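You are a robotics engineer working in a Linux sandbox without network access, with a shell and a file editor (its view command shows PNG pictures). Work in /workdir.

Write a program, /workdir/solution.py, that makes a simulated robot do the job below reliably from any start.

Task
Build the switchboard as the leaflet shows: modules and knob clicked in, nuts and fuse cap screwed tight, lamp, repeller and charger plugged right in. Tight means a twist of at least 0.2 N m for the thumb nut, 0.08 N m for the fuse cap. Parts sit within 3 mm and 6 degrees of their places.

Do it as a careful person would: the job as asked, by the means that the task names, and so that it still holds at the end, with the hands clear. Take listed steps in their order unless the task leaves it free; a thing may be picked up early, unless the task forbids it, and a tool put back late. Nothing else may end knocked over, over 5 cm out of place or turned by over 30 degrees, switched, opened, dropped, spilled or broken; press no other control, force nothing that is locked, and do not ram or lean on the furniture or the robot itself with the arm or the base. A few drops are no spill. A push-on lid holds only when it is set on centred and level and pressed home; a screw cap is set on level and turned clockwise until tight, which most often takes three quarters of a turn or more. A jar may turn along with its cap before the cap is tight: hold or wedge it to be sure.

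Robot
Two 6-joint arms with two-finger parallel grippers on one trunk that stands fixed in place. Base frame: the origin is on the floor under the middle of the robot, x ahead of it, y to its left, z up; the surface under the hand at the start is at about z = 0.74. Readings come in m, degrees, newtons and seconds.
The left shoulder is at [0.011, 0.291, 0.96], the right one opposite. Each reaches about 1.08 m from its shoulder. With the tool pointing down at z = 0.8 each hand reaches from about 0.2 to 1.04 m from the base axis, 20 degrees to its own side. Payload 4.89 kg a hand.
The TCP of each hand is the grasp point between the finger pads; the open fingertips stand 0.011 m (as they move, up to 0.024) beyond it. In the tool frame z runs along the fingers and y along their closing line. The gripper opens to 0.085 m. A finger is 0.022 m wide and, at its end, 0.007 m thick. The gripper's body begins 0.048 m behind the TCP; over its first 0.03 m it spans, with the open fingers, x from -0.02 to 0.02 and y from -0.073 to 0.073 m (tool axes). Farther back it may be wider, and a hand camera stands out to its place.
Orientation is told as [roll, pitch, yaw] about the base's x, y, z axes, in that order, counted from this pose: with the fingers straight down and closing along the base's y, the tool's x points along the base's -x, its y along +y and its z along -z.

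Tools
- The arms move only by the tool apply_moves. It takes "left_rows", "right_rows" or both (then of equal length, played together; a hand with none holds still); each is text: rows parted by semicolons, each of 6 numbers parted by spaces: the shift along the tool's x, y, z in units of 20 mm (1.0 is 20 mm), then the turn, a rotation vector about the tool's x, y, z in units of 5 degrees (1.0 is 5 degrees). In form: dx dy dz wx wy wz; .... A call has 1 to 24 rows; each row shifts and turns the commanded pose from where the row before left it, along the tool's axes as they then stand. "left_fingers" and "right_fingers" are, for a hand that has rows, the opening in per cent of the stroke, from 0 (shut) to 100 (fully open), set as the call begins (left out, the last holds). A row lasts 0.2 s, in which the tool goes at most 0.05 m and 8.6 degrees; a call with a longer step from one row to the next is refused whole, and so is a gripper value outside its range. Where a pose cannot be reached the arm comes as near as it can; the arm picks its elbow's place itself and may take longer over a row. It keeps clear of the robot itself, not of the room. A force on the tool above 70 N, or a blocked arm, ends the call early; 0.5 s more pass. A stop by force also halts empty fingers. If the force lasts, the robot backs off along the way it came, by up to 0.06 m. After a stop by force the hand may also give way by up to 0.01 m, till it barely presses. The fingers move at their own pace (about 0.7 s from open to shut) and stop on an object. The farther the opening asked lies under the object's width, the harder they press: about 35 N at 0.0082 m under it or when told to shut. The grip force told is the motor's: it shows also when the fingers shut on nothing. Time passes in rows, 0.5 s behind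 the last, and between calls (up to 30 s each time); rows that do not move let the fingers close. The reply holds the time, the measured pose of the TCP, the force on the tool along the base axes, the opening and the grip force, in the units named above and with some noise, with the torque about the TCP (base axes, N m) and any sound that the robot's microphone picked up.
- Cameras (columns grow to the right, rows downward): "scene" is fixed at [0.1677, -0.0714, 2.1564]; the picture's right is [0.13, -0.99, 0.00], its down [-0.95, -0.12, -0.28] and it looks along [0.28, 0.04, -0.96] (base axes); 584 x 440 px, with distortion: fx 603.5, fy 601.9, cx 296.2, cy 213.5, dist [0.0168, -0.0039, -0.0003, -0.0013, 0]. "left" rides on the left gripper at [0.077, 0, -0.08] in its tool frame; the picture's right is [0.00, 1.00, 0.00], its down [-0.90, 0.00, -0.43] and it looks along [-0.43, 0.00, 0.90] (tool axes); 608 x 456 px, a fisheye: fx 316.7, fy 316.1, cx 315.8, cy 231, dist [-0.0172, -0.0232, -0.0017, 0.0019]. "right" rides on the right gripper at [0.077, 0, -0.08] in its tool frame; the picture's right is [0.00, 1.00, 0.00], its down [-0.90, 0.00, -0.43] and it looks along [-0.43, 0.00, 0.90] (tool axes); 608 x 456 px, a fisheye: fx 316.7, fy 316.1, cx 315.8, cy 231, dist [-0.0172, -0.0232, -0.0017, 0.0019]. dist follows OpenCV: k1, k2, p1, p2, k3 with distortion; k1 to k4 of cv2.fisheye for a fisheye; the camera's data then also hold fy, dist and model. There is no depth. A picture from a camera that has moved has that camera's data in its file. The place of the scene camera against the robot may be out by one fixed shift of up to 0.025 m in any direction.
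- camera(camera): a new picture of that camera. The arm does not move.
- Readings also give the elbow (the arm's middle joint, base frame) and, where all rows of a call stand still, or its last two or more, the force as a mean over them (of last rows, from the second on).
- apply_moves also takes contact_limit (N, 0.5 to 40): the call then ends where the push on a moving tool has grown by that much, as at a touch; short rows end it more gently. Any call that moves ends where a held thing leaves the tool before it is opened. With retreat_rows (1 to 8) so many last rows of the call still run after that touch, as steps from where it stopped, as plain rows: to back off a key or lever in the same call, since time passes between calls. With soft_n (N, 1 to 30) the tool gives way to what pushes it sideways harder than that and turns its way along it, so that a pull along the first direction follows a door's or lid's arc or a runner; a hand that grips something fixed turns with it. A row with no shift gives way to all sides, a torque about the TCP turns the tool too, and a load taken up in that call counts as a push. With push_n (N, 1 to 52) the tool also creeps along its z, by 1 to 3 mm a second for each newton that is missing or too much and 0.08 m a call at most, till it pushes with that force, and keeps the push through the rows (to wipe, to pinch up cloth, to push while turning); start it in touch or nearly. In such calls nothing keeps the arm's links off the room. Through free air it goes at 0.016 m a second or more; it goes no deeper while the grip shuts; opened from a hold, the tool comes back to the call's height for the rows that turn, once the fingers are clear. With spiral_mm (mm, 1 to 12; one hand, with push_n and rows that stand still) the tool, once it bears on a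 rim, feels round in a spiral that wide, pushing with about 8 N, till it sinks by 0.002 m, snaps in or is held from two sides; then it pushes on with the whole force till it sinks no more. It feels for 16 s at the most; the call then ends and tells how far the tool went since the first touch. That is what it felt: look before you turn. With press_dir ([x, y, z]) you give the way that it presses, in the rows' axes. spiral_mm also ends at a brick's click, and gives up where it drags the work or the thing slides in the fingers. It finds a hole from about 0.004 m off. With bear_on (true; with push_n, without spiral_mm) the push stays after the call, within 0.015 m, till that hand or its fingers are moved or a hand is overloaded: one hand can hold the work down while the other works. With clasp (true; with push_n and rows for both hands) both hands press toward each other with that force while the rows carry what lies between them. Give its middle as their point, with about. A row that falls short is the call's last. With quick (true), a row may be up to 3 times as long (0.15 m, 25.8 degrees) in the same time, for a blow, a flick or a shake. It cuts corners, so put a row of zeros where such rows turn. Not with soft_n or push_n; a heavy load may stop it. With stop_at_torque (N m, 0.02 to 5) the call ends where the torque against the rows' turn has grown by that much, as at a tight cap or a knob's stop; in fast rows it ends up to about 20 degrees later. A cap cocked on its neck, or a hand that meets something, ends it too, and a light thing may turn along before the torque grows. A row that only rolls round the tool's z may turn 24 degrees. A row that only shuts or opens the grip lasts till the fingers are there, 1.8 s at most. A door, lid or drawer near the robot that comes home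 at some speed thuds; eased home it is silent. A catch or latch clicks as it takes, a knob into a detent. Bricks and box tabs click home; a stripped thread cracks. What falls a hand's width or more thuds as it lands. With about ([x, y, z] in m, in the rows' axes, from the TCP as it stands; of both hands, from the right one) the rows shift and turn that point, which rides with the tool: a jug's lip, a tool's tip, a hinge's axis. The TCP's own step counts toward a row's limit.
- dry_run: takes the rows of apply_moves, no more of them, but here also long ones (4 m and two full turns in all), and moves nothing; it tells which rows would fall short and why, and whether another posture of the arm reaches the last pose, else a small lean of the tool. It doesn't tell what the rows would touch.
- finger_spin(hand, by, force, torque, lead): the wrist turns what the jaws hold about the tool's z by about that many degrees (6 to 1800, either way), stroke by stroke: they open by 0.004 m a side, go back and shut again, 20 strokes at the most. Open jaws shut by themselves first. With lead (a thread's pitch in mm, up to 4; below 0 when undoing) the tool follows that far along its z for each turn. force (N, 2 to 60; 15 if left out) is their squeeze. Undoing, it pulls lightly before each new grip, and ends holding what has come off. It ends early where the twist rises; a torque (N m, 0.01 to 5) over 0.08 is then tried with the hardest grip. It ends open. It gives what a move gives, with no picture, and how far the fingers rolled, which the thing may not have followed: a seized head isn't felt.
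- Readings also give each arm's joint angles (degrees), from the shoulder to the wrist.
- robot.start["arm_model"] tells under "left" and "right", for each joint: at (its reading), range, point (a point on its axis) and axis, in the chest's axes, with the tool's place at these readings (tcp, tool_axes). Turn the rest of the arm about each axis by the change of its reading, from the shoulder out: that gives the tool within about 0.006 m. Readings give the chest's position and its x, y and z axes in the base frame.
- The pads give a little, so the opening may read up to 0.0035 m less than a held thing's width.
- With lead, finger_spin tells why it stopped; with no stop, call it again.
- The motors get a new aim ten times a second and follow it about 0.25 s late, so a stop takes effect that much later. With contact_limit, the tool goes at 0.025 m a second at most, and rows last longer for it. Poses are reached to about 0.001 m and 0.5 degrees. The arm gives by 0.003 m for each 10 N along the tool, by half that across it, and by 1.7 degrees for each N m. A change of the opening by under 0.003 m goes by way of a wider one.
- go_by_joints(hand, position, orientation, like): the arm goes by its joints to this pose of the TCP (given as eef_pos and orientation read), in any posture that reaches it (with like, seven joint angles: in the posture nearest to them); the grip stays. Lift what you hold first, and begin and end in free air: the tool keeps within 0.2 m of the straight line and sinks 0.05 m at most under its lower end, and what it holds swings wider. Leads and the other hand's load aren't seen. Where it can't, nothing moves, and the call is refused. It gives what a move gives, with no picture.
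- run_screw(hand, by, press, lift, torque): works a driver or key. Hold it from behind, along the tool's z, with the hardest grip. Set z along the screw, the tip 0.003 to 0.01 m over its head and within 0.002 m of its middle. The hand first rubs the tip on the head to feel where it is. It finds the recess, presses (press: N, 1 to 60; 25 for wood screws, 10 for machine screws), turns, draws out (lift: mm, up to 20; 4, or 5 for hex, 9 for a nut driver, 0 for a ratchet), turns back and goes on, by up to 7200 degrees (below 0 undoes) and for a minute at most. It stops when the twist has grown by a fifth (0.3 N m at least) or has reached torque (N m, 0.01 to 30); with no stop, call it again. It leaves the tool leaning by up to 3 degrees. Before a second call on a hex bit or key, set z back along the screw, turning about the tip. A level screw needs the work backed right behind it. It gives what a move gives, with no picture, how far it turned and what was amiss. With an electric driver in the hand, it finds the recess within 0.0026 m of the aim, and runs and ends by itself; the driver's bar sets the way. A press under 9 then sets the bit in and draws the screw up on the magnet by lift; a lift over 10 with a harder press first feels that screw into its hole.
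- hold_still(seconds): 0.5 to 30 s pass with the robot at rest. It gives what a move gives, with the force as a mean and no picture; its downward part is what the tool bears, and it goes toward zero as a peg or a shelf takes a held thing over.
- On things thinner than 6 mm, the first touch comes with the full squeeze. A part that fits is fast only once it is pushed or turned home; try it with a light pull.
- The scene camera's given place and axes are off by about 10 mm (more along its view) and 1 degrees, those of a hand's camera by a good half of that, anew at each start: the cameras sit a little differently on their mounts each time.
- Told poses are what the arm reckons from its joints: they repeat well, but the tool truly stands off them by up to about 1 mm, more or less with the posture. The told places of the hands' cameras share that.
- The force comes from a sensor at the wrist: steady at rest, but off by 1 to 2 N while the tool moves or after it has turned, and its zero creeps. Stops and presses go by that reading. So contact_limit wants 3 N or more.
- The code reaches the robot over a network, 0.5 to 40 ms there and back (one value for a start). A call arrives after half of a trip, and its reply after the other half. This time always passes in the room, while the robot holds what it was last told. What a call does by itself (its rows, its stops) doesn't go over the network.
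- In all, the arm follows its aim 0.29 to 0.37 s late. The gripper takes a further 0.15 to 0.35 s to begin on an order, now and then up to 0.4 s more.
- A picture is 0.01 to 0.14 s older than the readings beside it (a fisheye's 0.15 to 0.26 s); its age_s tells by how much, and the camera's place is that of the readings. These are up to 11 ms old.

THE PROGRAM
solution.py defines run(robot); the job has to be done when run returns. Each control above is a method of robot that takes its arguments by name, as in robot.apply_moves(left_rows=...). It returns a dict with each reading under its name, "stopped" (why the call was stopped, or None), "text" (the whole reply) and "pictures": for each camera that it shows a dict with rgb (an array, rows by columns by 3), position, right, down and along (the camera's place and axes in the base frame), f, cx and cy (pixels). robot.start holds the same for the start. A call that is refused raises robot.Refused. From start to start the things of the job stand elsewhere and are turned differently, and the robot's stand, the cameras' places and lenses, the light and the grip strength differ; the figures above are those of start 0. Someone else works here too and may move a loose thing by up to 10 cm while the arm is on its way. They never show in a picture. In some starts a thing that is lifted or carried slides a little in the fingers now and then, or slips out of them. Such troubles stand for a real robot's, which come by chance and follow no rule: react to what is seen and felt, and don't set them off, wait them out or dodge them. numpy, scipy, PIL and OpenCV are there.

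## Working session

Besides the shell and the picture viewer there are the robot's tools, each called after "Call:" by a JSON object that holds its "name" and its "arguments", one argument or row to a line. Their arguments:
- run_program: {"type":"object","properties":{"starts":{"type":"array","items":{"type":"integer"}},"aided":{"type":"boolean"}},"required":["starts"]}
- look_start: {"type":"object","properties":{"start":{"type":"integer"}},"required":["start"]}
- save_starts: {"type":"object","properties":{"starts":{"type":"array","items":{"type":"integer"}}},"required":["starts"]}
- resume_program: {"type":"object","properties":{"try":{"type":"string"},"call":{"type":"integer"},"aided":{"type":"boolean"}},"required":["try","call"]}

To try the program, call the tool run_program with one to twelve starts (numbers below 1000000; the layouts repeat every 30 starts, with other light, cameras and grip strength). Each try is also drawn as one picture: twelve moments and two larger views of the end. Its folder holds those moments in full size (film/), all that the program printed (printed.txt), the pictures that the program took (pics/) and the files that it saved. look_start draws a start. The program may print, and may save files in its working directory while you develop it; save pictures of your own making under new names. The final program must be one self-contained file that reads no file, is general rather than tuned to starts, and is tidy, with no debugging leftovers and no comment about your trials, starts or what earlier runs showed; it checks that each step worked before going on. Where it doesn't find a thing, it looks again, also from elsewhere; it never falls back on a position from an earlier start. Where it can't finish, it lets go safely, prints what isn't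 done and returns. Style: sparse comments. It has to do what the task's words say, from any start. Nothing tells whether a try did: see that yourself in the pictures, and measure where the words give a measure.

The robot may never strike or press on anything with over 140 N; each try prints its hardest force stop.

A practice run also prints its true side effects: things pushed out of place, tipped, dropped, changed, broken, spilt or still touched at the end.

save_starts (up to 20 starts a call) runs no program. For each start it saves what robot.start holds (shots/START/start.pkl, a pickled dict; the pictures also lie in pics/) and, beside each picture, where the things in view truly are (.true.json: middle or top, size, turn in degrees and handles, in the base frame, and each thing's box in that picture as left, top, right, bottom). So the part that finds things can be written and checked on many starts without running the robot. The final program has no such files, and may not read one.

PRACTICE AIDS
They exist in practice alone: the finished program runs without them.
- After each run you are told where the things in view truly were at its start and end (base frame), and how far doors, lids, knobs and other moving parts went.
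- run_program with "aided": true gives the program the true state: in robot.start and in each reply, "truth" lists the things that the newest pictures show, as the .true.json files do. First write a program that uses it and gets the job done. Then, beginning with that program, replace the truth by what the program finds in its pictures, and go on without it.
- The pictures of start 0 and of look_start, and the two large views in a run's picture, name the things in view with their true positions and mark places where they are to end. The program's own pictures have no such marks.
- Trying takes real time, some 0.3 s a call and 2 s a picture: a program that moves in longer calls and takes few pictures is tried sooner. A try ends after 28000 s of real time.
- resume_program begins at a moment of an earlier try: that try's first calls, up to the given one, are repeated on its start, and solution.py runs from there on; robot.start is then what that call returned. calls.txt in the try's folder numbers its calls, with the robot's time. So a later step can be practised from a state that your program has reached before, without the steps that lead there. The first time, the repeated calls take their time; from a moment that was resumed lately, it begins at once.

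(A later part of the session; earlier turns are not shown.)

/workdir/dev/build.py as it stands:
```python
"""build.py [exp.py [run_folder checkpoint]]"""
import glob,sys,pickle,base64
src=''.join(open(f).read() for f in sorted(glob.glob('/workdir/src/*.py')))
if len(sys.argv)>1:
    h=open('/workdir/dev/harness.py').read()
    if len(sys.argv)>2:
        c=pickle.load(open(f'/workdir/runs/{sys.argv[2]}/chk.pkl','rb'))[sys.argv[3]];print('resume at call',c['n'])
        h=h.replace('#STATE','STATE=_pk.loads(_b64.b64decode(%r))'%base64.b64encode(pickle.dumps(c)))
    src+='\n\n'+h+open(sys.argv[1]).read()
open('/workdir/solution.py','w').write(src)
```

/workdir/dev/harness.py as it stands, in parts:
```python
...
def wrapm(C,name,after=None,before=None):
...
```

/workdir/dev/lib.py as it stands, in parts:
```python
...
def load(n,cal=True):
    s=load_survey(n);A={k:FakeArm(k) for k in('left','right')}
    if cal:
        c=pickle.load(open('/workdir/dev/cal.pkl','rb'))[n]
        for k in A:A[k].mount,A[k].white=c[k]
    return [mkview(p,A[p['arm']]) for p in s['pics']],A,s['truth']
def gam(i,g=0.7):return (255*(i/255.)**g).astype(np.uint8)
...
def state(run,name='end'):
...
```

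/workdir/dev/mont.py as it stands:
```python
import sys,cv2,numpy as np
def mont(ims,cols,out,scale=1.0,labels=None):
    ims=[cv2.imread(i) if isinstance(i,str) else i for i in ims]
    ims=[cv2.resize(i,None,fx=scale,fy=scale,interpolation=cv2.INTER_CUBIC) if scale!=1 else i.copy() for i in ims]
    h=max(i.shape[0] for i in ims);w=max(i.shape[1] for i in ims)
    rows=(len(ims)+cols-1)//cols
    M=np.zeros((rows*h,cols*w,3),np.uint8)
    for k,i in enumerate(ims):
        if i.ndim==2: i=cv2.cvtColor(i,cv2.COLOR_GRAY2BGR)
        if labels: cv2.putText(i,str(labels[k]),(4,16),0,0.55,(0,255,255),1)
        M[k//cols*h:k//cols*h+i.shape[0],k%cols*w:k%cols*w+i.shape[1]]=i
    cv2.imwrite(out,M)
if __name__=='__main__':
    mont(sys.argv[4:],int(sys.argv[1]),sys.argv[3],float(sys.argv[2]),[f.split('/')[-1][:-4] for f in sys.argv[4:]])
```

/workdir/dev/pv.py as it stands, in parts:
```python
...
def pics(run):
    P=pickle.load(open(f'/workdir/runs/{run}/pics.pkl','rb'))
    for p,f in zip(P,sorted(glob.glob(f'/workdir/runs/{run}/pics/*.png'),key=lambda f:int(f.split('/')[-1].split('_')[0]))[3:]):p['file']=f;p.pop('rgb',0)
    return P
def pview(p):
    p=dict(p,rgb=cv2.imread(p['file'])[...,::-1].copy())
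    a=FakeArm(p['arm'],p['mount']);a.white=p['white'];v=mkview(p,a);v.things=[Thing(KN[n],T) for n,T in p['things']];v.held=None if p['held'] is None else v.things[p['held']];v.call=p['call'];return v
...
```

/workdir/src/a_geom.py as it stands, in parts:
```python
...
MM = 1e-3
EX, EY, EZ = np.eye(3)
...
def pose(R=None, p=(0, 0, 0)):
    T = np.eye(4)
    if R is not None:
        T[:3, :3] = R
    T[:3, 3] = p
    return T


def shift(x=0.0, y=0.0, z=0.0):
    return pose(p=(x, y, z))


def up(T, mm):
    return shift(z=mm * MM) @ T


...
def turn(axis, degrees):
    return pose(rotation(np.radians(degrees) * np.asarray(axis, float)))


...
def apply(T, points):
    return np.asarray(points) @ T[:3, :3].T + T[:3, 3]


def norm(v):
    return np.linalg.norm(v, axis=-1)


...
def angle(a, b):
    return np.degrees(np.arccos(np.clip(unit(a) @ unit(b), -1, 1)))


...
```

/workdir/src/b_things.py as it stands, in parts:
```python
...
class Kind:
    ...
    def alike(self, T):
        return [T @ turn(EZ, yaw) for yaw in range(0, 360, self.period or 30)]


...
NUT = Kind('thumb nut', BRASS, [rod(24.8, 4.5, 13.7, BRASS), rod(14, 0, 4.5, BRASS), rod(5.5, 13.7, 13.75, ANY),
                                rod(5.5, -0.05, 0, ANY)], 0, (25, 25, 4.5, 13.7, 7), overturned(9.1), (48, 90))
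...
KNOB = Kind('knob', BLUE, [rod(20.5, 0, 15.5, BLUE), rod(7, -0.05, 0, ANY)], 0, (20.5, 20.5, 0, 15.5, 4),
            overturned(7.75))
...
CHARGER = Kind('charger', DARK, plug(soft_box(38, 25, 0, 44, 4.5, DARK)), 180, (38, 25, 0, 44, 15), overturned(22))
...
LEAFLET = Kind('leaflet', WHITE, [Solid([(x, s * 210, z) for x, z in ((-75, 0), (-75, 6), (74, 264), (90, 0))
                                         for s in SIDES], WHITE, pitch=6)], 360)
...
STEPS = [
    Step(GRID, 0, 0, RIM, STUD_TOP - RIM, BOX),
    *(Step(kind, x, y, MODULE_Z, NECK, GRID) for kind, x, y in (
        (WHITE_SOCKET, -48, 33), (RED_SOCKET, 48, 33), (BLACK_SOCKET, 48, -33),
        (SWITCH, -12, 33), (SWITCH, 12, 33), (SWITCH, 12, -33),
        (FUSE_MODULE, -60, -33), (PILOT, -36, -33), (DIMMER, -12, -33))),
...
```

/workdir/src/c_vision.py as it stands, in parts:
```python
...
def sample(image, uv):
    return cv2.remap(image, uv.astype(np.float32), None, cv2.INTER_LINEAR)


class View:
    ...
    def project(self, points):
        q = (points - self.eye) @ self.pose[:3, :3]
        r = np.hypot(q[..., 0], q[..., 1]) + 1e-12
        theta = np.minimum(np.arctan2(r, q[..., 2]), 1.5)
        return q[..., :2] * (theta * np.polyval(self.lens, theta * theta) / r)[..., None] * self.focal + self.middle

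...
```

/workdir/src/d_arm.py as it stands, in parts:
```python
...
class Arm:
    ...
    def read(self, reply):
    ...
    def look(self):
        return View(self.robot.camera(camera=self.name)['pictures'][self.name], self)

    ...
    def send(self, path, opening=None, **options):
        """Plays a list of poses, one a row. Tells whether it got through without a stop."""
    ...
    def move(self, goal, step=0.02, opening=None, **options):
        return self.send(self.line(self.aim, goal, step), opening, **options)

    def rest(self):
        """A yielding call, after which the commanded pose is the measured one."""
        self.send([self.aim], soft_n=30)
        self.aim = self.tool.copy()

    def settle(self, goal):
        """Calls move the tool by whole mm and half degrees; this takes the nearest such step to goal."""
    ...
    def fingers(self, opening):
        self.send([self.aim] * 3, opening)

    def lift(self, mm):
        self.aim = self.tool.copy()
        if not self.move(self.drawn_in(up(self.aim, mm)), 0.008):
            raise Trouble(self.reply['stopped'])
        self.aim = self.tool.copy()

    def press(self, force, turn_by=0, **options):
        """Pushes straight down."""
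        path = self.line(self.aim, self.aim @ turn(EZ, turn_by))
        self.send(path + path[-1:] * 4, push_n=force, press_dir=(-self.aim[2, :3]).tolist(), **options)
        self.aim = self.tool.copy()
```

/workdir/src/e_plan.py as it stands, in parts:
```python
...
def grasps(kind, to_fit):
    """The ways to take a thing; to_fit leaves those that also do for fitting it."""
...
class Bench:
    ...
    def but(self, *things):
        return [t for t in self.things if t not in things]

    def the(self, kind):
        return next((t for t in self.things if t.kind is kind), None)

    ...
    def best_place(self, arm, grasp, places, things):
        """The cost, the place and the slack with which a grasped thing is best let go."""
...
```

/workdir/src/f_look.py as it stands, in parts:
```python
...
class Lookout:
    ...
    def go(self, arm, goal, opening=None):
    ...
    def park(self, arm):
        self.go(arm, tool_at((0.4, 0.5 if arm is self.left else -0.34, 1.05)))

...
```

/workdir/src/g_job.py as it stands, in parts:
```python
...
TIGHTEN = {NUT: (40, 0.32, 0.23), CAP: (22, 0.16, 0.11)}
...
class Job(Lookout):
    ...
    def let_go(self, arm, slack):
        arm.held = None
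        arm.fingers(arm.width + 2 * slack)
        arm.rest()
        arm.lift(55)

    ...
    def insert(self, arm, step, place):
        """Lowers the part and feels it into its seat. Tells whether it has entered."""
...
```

View /workdir/runs/034_start91/film.png

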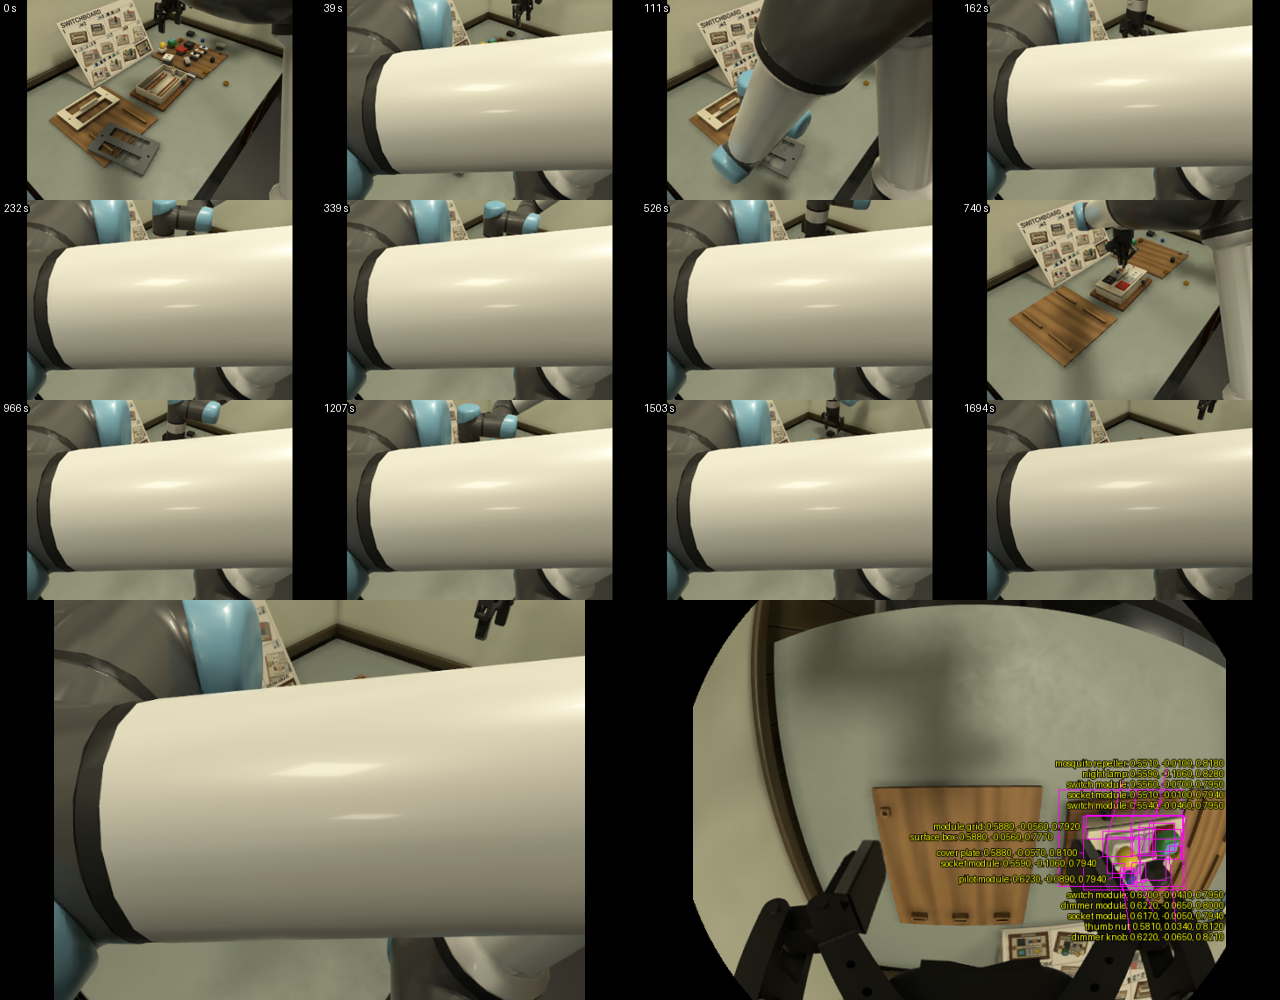

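```bash
cd /workdir && cat > dev/ends.py <<'E'
"""ends.py RUN : the program's last two pictures of each start"""
import sys,glob,cv2,numpy as np
sys.path.insert(0,'/workdir/dev')
from mont import mont
ims=[];lab=[]
for d in sorted(glob.glob(f'/workdir/runs/{sys.argv[1]}_start*')):
    F=sorted(glob.glob(d+'/pics/*.png'),key=lambda f:int(f.split('/')[-1].split('_')[0]))
    for f in F[-2:]:
        ims.append((255*(cv2.imread(f)[50:390,130:500]/255.)**.75).astype(np.uint8));lab.append(d.split('start')[1])
mont(ims,4,'/workdir/view/a.png',1.25,lab)
E
python dev/ends.py 034; cat runs/034_start91/printed.txt; head -c 600 runs/034_start91/calls.txt
```

```text
All parts are fitted.
calls 635 pics 163 real 1749 cpu 83 4 events MB 411
1 2.3 s apply_moves
2 2.4 s camera
3 5.7 s apply_moves
4 5.7 s camera
5 8.4 s apply_moves
6 8.4 s camera
7 11.8 s apply_moves
8 11.8 s camera
9 19.2 s apply_moves
10 19.2 s camera
11 23.1 s apply_moves
12 23.2 s camera
13 27.1 s apply_moves
14 27.1 s camera
15 33.7 s apply_moves
16 36.2 s apply_moves
17 36.2 s camera
18 38.8 s apply_moves
19 38.8 s camera
20 41.5 s apply_moves
21 41.5 s camera
22 44.1 s apply_moves
23 44.1 s camera
24 46.8 s apply_moves
25 46.8 s camera
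26 49.4 s apply_moves
27 49.4 s camera
28 53.3 s apply_moves
29 53.4 s camera
30 57.3 s apply_moves
31 57.3 s camera
32 61.2 
```

View /workdir/view/a.png

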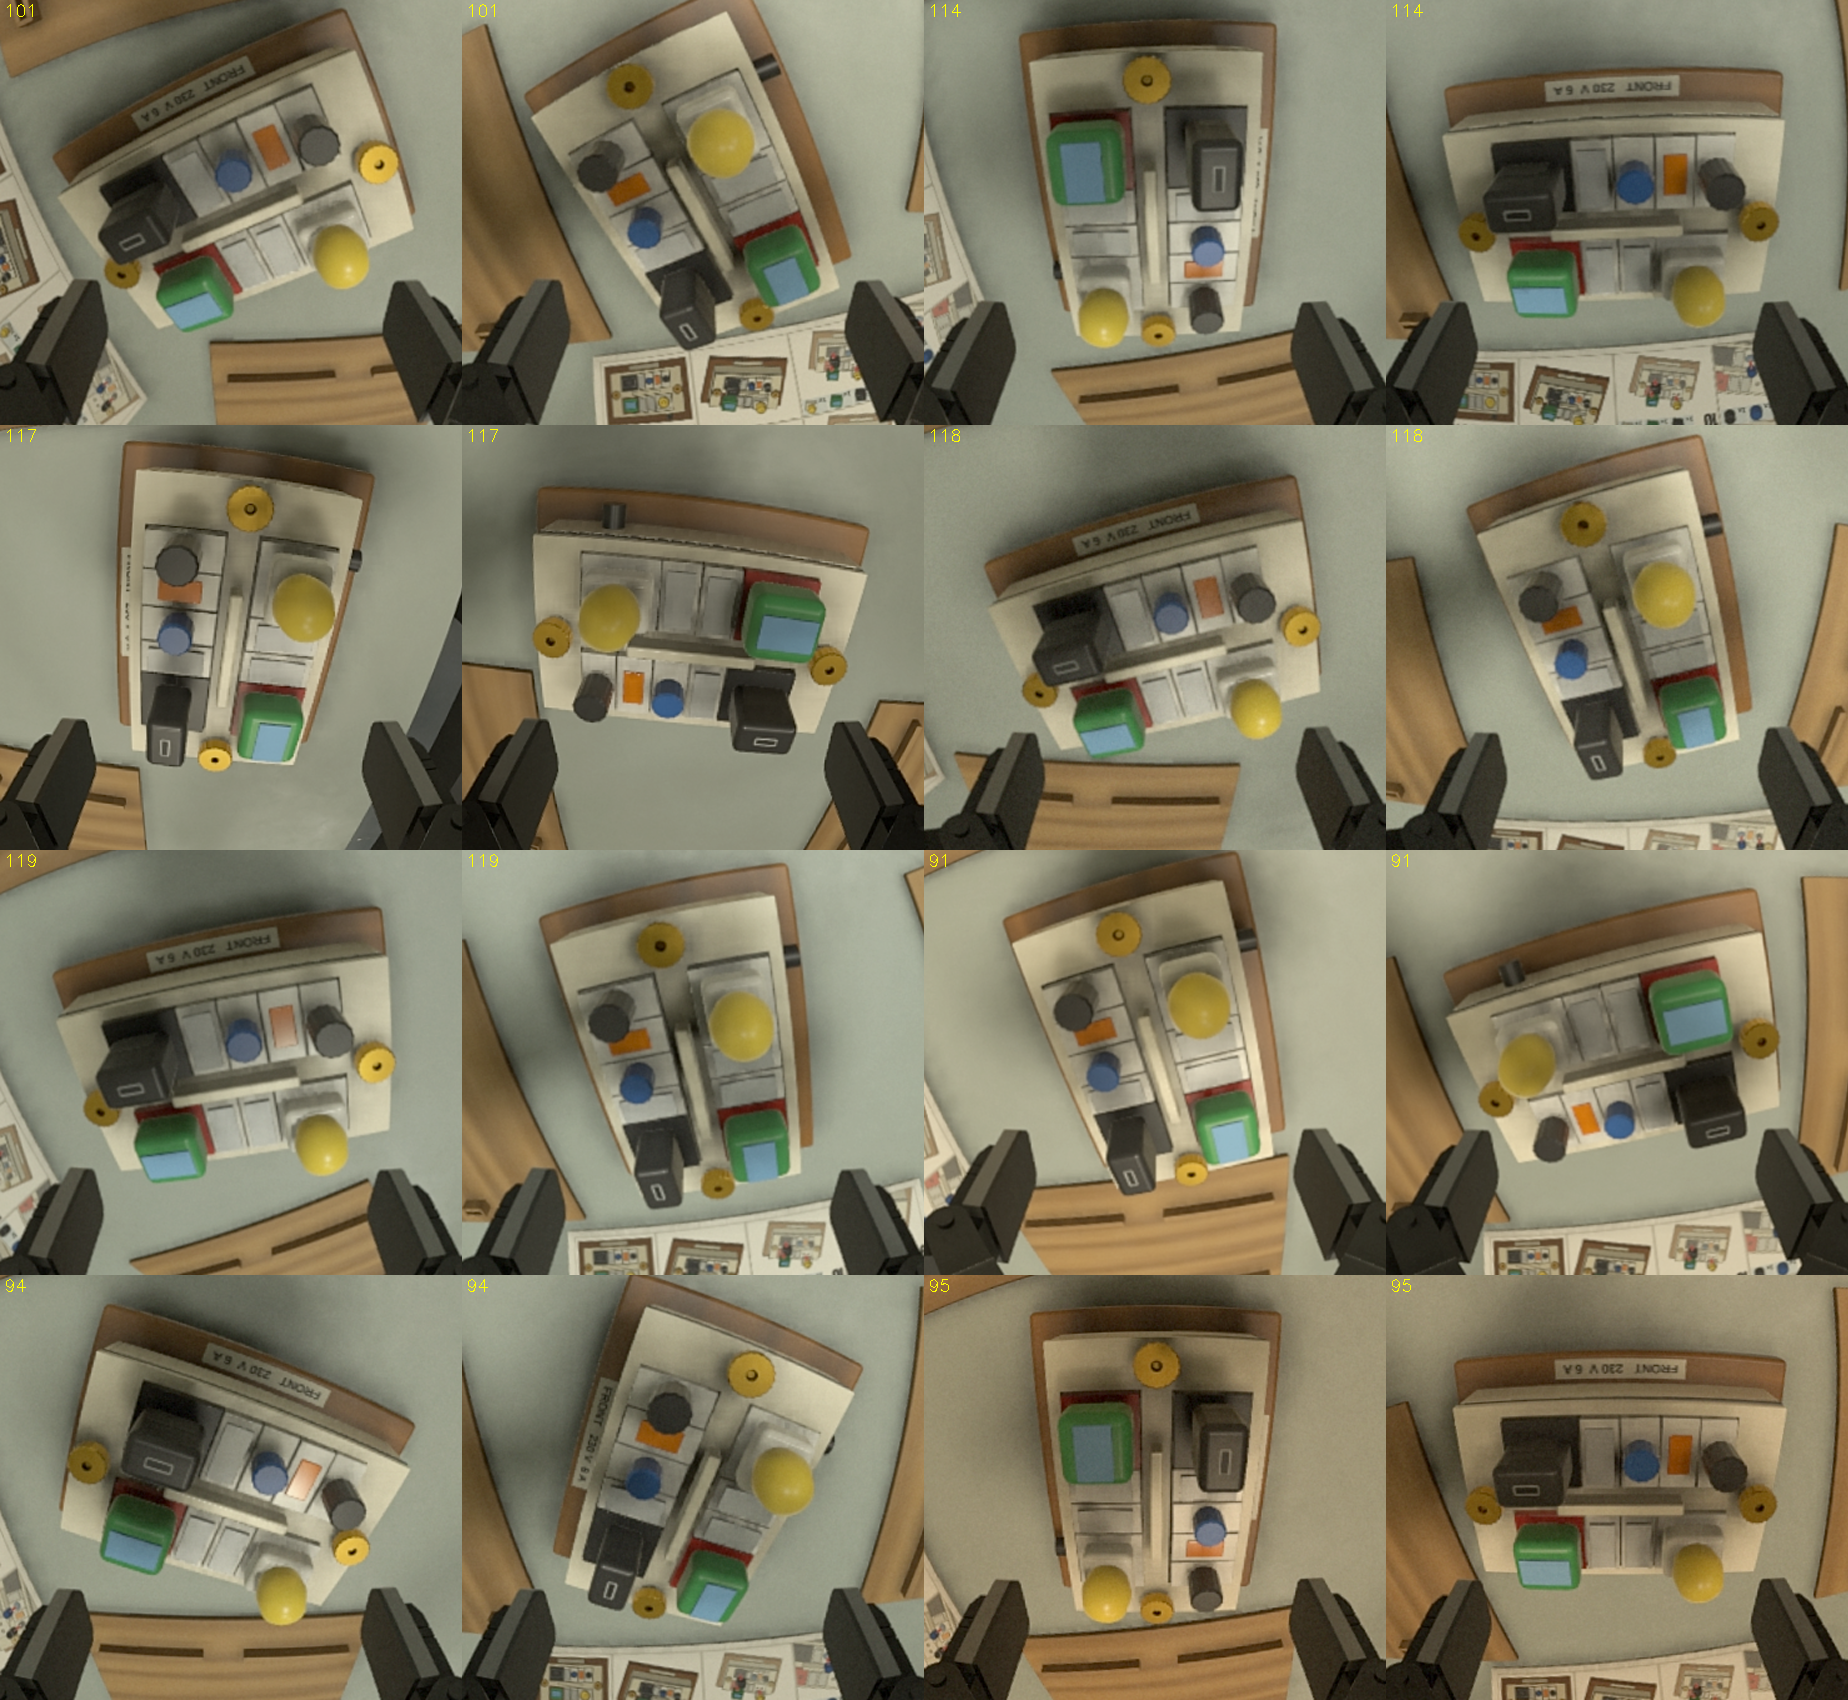

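```bash
cd /workdir && for r in 101 117 95; do grep -v "^# *at\|^#  *fit" runs/034_start$r/log.txt | grep -B4 -A3 "heard: pop" | sed "s/'//g; s/right_//g; s/  */ /g" | cut -c1-190; echo; done; grep -il "crack" runs/03*/log.txt; grep -ho "heard: [a-z ,]*" runs/03[1-4]*/log.txt | sort | uniq -c
```

```text
535 t1493 r {contact_limit: 4, rows: 9} p[807.2 -34.2 859.3] o[-0.4, 51.1, -77.7] F[-0.2, 0.5, 0.2] M[-0.08, -0.04, -0.03] w38.1 g26.5 ["stopped in row 5 (right hand): the force on the tool 
536 t1503 r {push_n: 8, press_dir: [-0.78, 0.0, 0.63], spiral_mm: 4, rows: 5} p[806. -35. 844.4] o[0.7, 52.0, -76.8] F[0.9, 1.7, 1.3] M[-0.27, -0.02, 0.05] w38.1 g26.8 [the right tool went s
# insert True clicked 0.9 -0.5 0.5 -1.3 0.7 0.0
537 t1504 r {push_n: 24, press_dir: [-0.79, -0.01, 0.62], rows: 5} p[806.3 -34.9 843.5] o[0.7, 52.7, -76.8] F[-5.0, 1.3, 23.8] M[0.03, 0.25, 0.03] w38.1 g27.1 
538 t1506 r {fingers: 51.7, rows: 3} p[806.9 -34.6 842.4] o[0.6, 52.7, -76.8] F[0.0, 0.3, 0.5] M[-0.09, -0.01, 0.0] w43.9 g0.1 [heard: pop]
539 t1507 r {soft_n: 30, rows: 1} p[806.9 -34.5 842.5] o[0.8, 52.2, -76.7] F[-0.1, 0.2, 0.5] M[-0.06, -0.02, -0.01] w43.9 g0.1 
540 t1509 r {rows: 7} p[807. -34.9 897.7] o[0.8, 52.1, -76.7] F[-0.2, 0.2, 0.0] M[-0.01, -0.02, -0.04] w43.9 g0.0 
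541 camera {camera: right} pic 141

545 t1426 r {contact_limit: 4, rows: 9} p[457.9 56.2 861.6] o[0.3, 50.8, -0.6] F[-1.6, -0.5, -0.6] M[-0.04, 0.09, 0.0] w38.0 g34.0 ["stopped in row 5 (right hand): the force on the tool chan
546 t1429 r {push_n: 8, press_dir: [-0.77, -0.0, 0.63], spiral_mm: 4, rows: 5} p[457.5 56.4 850.7] o[-0.7, 51.0, -2.0] F[-0.5, 0.1, 0.8] M[0.05, -0.03, -0.02] w38.0 g34.1 [the right tool wen
# insert True -0.1 -0.9 4.0 -0.4 -0.4 -0.6
547 t1431 r {push_n: 24, press_dir: [-0.78, 0.01, 0.63], rows: 5} p[457.9 56.4 845.9] o[-0.6, 51.4, -1.9] F[-2.8, -1.2, 20.9] M[0.02, 0.21, 0.06] w38.0 g33.7 [heard: snap]
548 t1433 r {fingers: 51.58, rows: 3} p[458. 56.4 846.1] o[-0.5, 51.3, -1.9] F[-0.1, 0.1, 0.2] M[-0.01, -0.02, 0.01] w43.6 g0.0 [heard: pop]
549 t1434 r {soft_n: 30, rows: 1} p[458.1 56.4 846.2] o[-0.5, 51.3, -1.9] F[0.0, 0.1, -0.2] M[-0.01, 0.03, 0.01] w43.6 g0.0 
550 t1436 r {rows: 7} p[457.5 57.3 900.6] o[-0.5, 51.3, -1.9] F[-0.1, 0.0, -1.0] M[0.01, 0.1, 0.0] w43.6 g0.0 
551 camera {camera: right} pic 144

475 t1252 r {soft_n: 30, rows: 4} p[584.7 -2.8 856.4] o[-0.1, -10.0, 20.7] F[0.5, -0.5, -0.1] M[0.07, 0.06, 0.02] w20.7 g43.6 
476 t1254 r {contact_limit: 4, rows: 8} p[584.4 -2.3 839.7] o[0.0, -10.3, 20.7] F[1.3, 0.9, -0.2] M[0.08, -0.01, -0.02] w20.7 g44.0 [heard: snap, "stopped in row 8 (right hand): the force on
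# insert True clicked 0.1 0.5 0.3 0.2 -0.2 -0.0
477 t1256 r {push_n: 24, press_dir: [0.17, 0.0, 0.98], rows: 5} p[584.3 -2.2 839.5] o[-0.2, -10.5, 20.7] F[-2.4, -0.7, 24.6] M[-0.16, 0.1, -0.04] w20.7 g43.8 
478 t1257 r {fingers: 31.3, rows: 3} p[584.3 -2.2 839.5] o[-0.2, -10.4, 20.7] F[-0.4, 0.2, -0.1] M[-0.03, -0.04, -0.01] w26.5 g0.1 [heard: pop]
479 t1258 r {soft_n: 30, rows: 1} p[584.8 -2.1 839.3] o[0.0, -10.0, 21.1] F[-0.6, -0.3, 1.1] M[0.0, -0.03, 0.0] w26.5 g0.0 
480 t1260 r {rows: 7} p[585.4 -1.8 894.2] o[0.0, -10.0, 21.1] F[0.9, -0.3, -0.6] M[0.06, 0.12, -0.01] w26.5 g0.1 
481 camera {camera: right} pic 129

      5 heard: pop
    310 heard: snap
      1 heard: snap, snap
      6 heard: thud
```

```bash
cd /workdir && cat > dev/t18.py <<'E'
from pv import *
ims={};
for f in sorted(glob.glob('/workdir/runs/0*_start*/pics.pkl')):
    run=f.split('/')[-2];n=int(run.split('start')[1])%30
    if run<'026':continue
    try:j=state(run,'s0');P=pics(run)
    except Exception:continue
    v=pview(dict(P[10],mount=j.right.mount));L=j.bench.the(LEAFLET).pose
    y,s=np.meshgrid(np.linspace(10,-215,300),np.linspace(.62,0,240))
    pts=np.stack([-75+149*s,y,6+258*s],-1)*MM
    ims[n]=gam(sample(v.rgb,v.project(apply(L,pts)))[...,::-1].copy())
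print(sorted(set(range(30))-set(ims)))
k=sorted(ims);mont([ims[i] for i in k],6,'view/a.png',1,k)
E
python dev/t18.py
```

```text
[]
```

View /workdir/view/a.png

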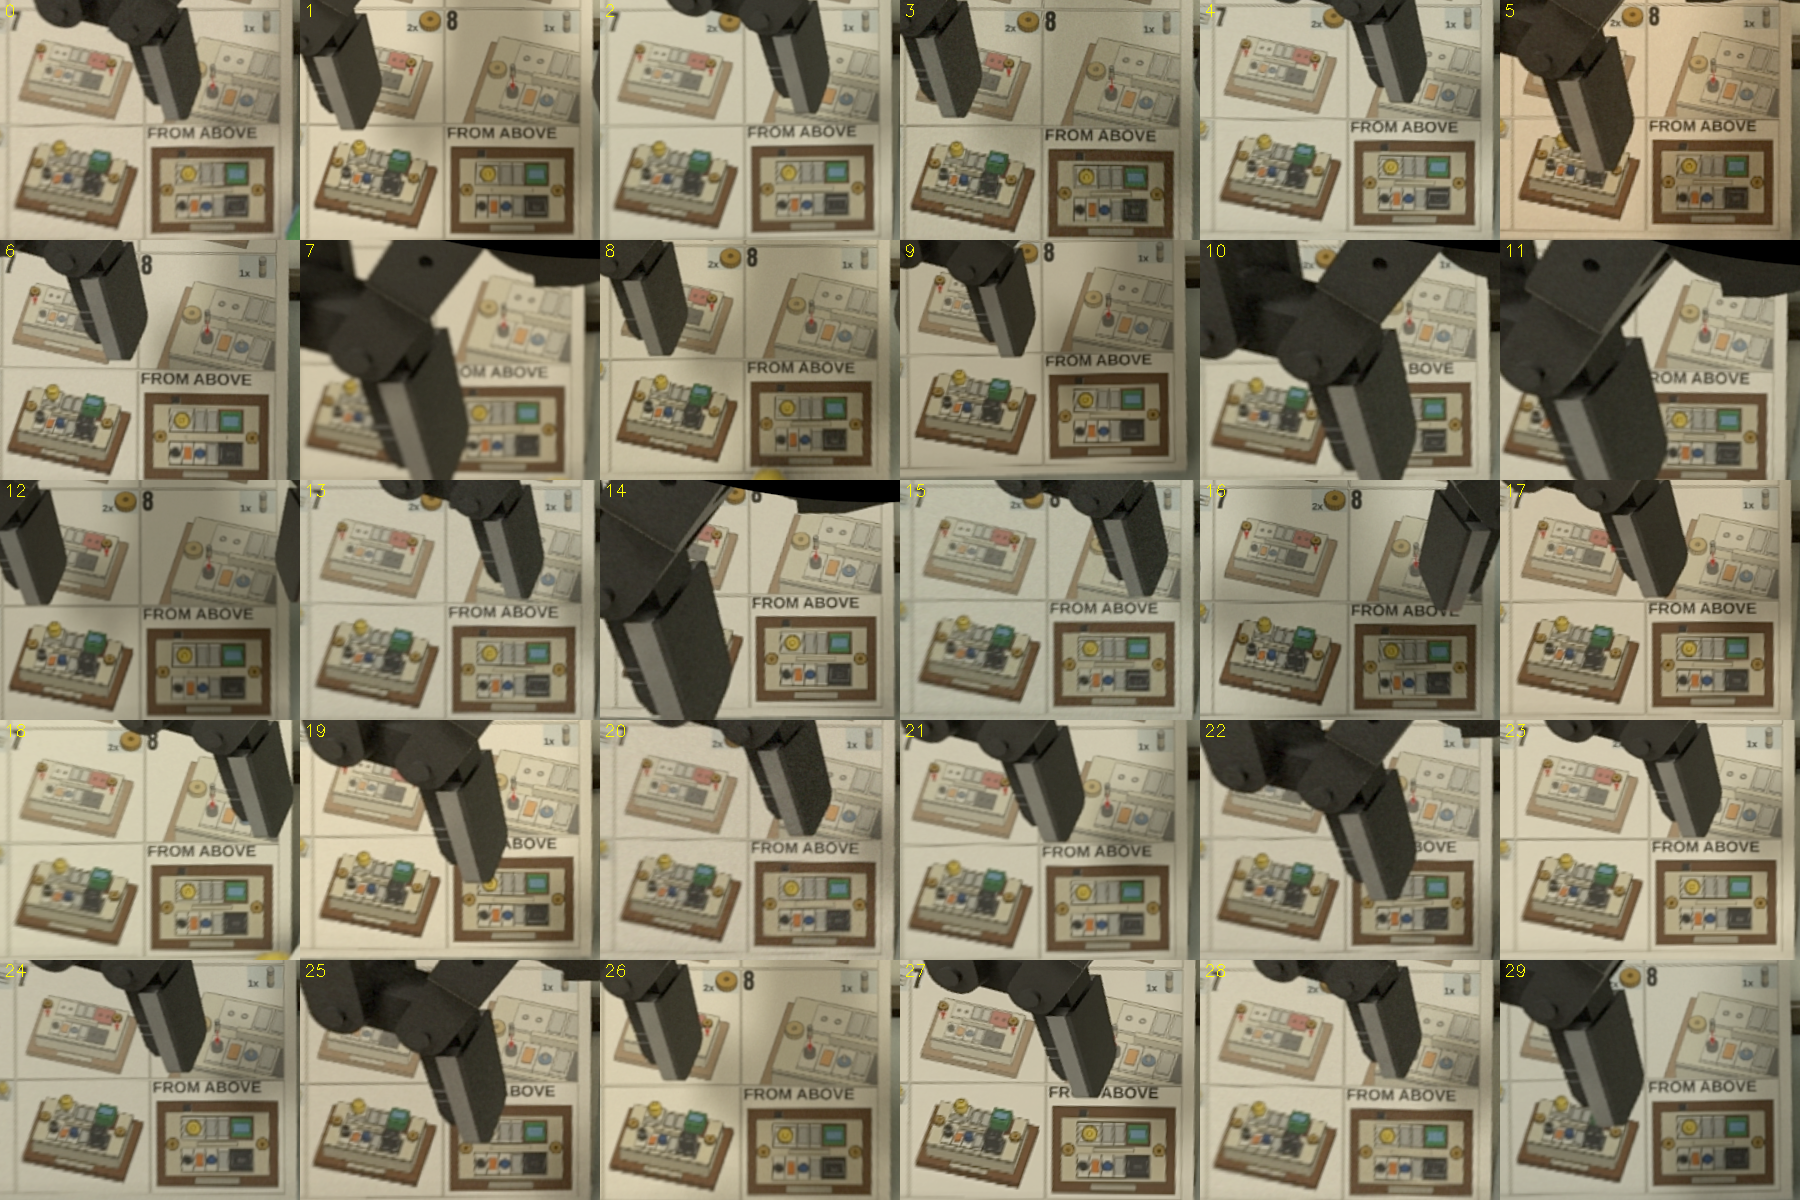

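```bash
cd /workdir && cat dev/e8.py > dev/e9.py && cat >> dev/e9.py <<'E'
STRICT=False
def _after(r,j):
    if len(j.done)<len(STEPS):return
    arm,b=j.right,j.bench;rng=np.random.default_rng(1)
    def yaw(t):
        c=[q for q in SPY.truth if q['name']==t.kind.name and norm(np.array(q['centre'])-t.centre)<.01]
        return c[0]['yaw'] if c else None
    out=[]
    for t in j.done.values():
        if t.kind in TIGHTEN:
            g=grasps(t.kind,True)[0];_,place,slack=b.best_place(arm,g,t.kind.alike(t.pose),b.but(t))
            if not slack:out.append('no room');continue
            T=up(place@g.pose,2);j.go(arm,up(T,55),g.width+2*slack);arm.look();y0=yaw(t)
            arm.settle(up(T,28));arm.move(T,contact_limit=6);arm.rest();m0=arm.reply['right_torque'][2];arm.fingers(0);ms=[]
            for i in range(12):
                arm.send([arm.aim@turn(EZ,.5)]*4);ms.append(round(arm.reply['right_torque'][2]-m0,2))
                if ms[-1]>(.21 if t.kind is NUT else .09):break
            j.let_go(arm,slack);arm.look();out.append(f'{t.kind.name[-3:]} {y0}->{yaw(t)} {ms}')
    print(*out,sep='; ')
    res=collections.Counter()
    for kind,lean in((CHARGER,50),(KNOB,10)):
        t=b.the(kind)
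        for g in sorted((g for g in grasps(kind,True) if abs(angle(g.pose[:3,2],-EZ)-lean)<1),key=lambda g:g.cost-g.width):
            _,place,slack=b.best_place(arm,g,kind.alike(t.pose),b.but(t))
            if slack:break
        else:continue
        T=place@g.pose;j.go(arm,up(T,35),g.width+2*slack);arm.settle(up(T,28));arm.move(up(T,1),contact_limit=6)
        for i in range(24):
            v='ABCD'[i%4];arm.settle(shift(*rng.uniform(-.6,.6,3)*MM)@up(T,1));arm.fingers(0);arm.press(12 if v=='D' else 24);c=arm.clicks
            if v=='B':
                arm.read(j.robot.hold_still(seconds=1));res[kind.name[0]+'B0']+=c-arm.clicks;c=arm.clicks
            if v=='C':arm.send([up(arm.aim,-1.5)]*3,arm.width+2*slack)
            else:arm.fingers(arm.width+2*slack)
            res[kind.name[0]+v]+=c-arm.clicks
        arm.rest();arm.lift(55)
    print(dict(res));j.park(arm)
wrapm(Job,'build',_after)
E
python dev/build.py dev/e9.py; python - <<'E'
import json,glob
print(json.load(open(glob.glob('/workdir/shots/0/pics/*scene.true.json')[0])).__repr__()[:600])
E
```

```text
{'time_s': 0.0, 'things': [{'name': 'surface box', 'centre': [0.463, 0.035, 0.777], 'size': [0.244, 0.176, 0.075], 'yaw': 125.0, 'tilt': 0, 'foot_top_z': [0.74, 0.815], 'box': [203, 204, 328, 316]}, {'name': 'module grid', 'centre': [0.498, 0.312, 0.756], 'size': [0.208, 0.13, 0.014], 'yaw': 24.0, 'tilt': 4, 'foot_top_z': [0.744, 0.767], 'box': [114, 183, 188, 281]}, {'name': 'cover plate', 'centre': [0.703, 0.383, 0.772], 'size': [0.208, 0.13, 0.022], 'yaw': -80.0, 'tilt': 0, 'foot_top_z': [0.761, 0.783], 'box': [96, 126, 180, 174]}, {'name': 'cartridge fuse', 'centre': [0.574, -0.447, 0.752]
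```

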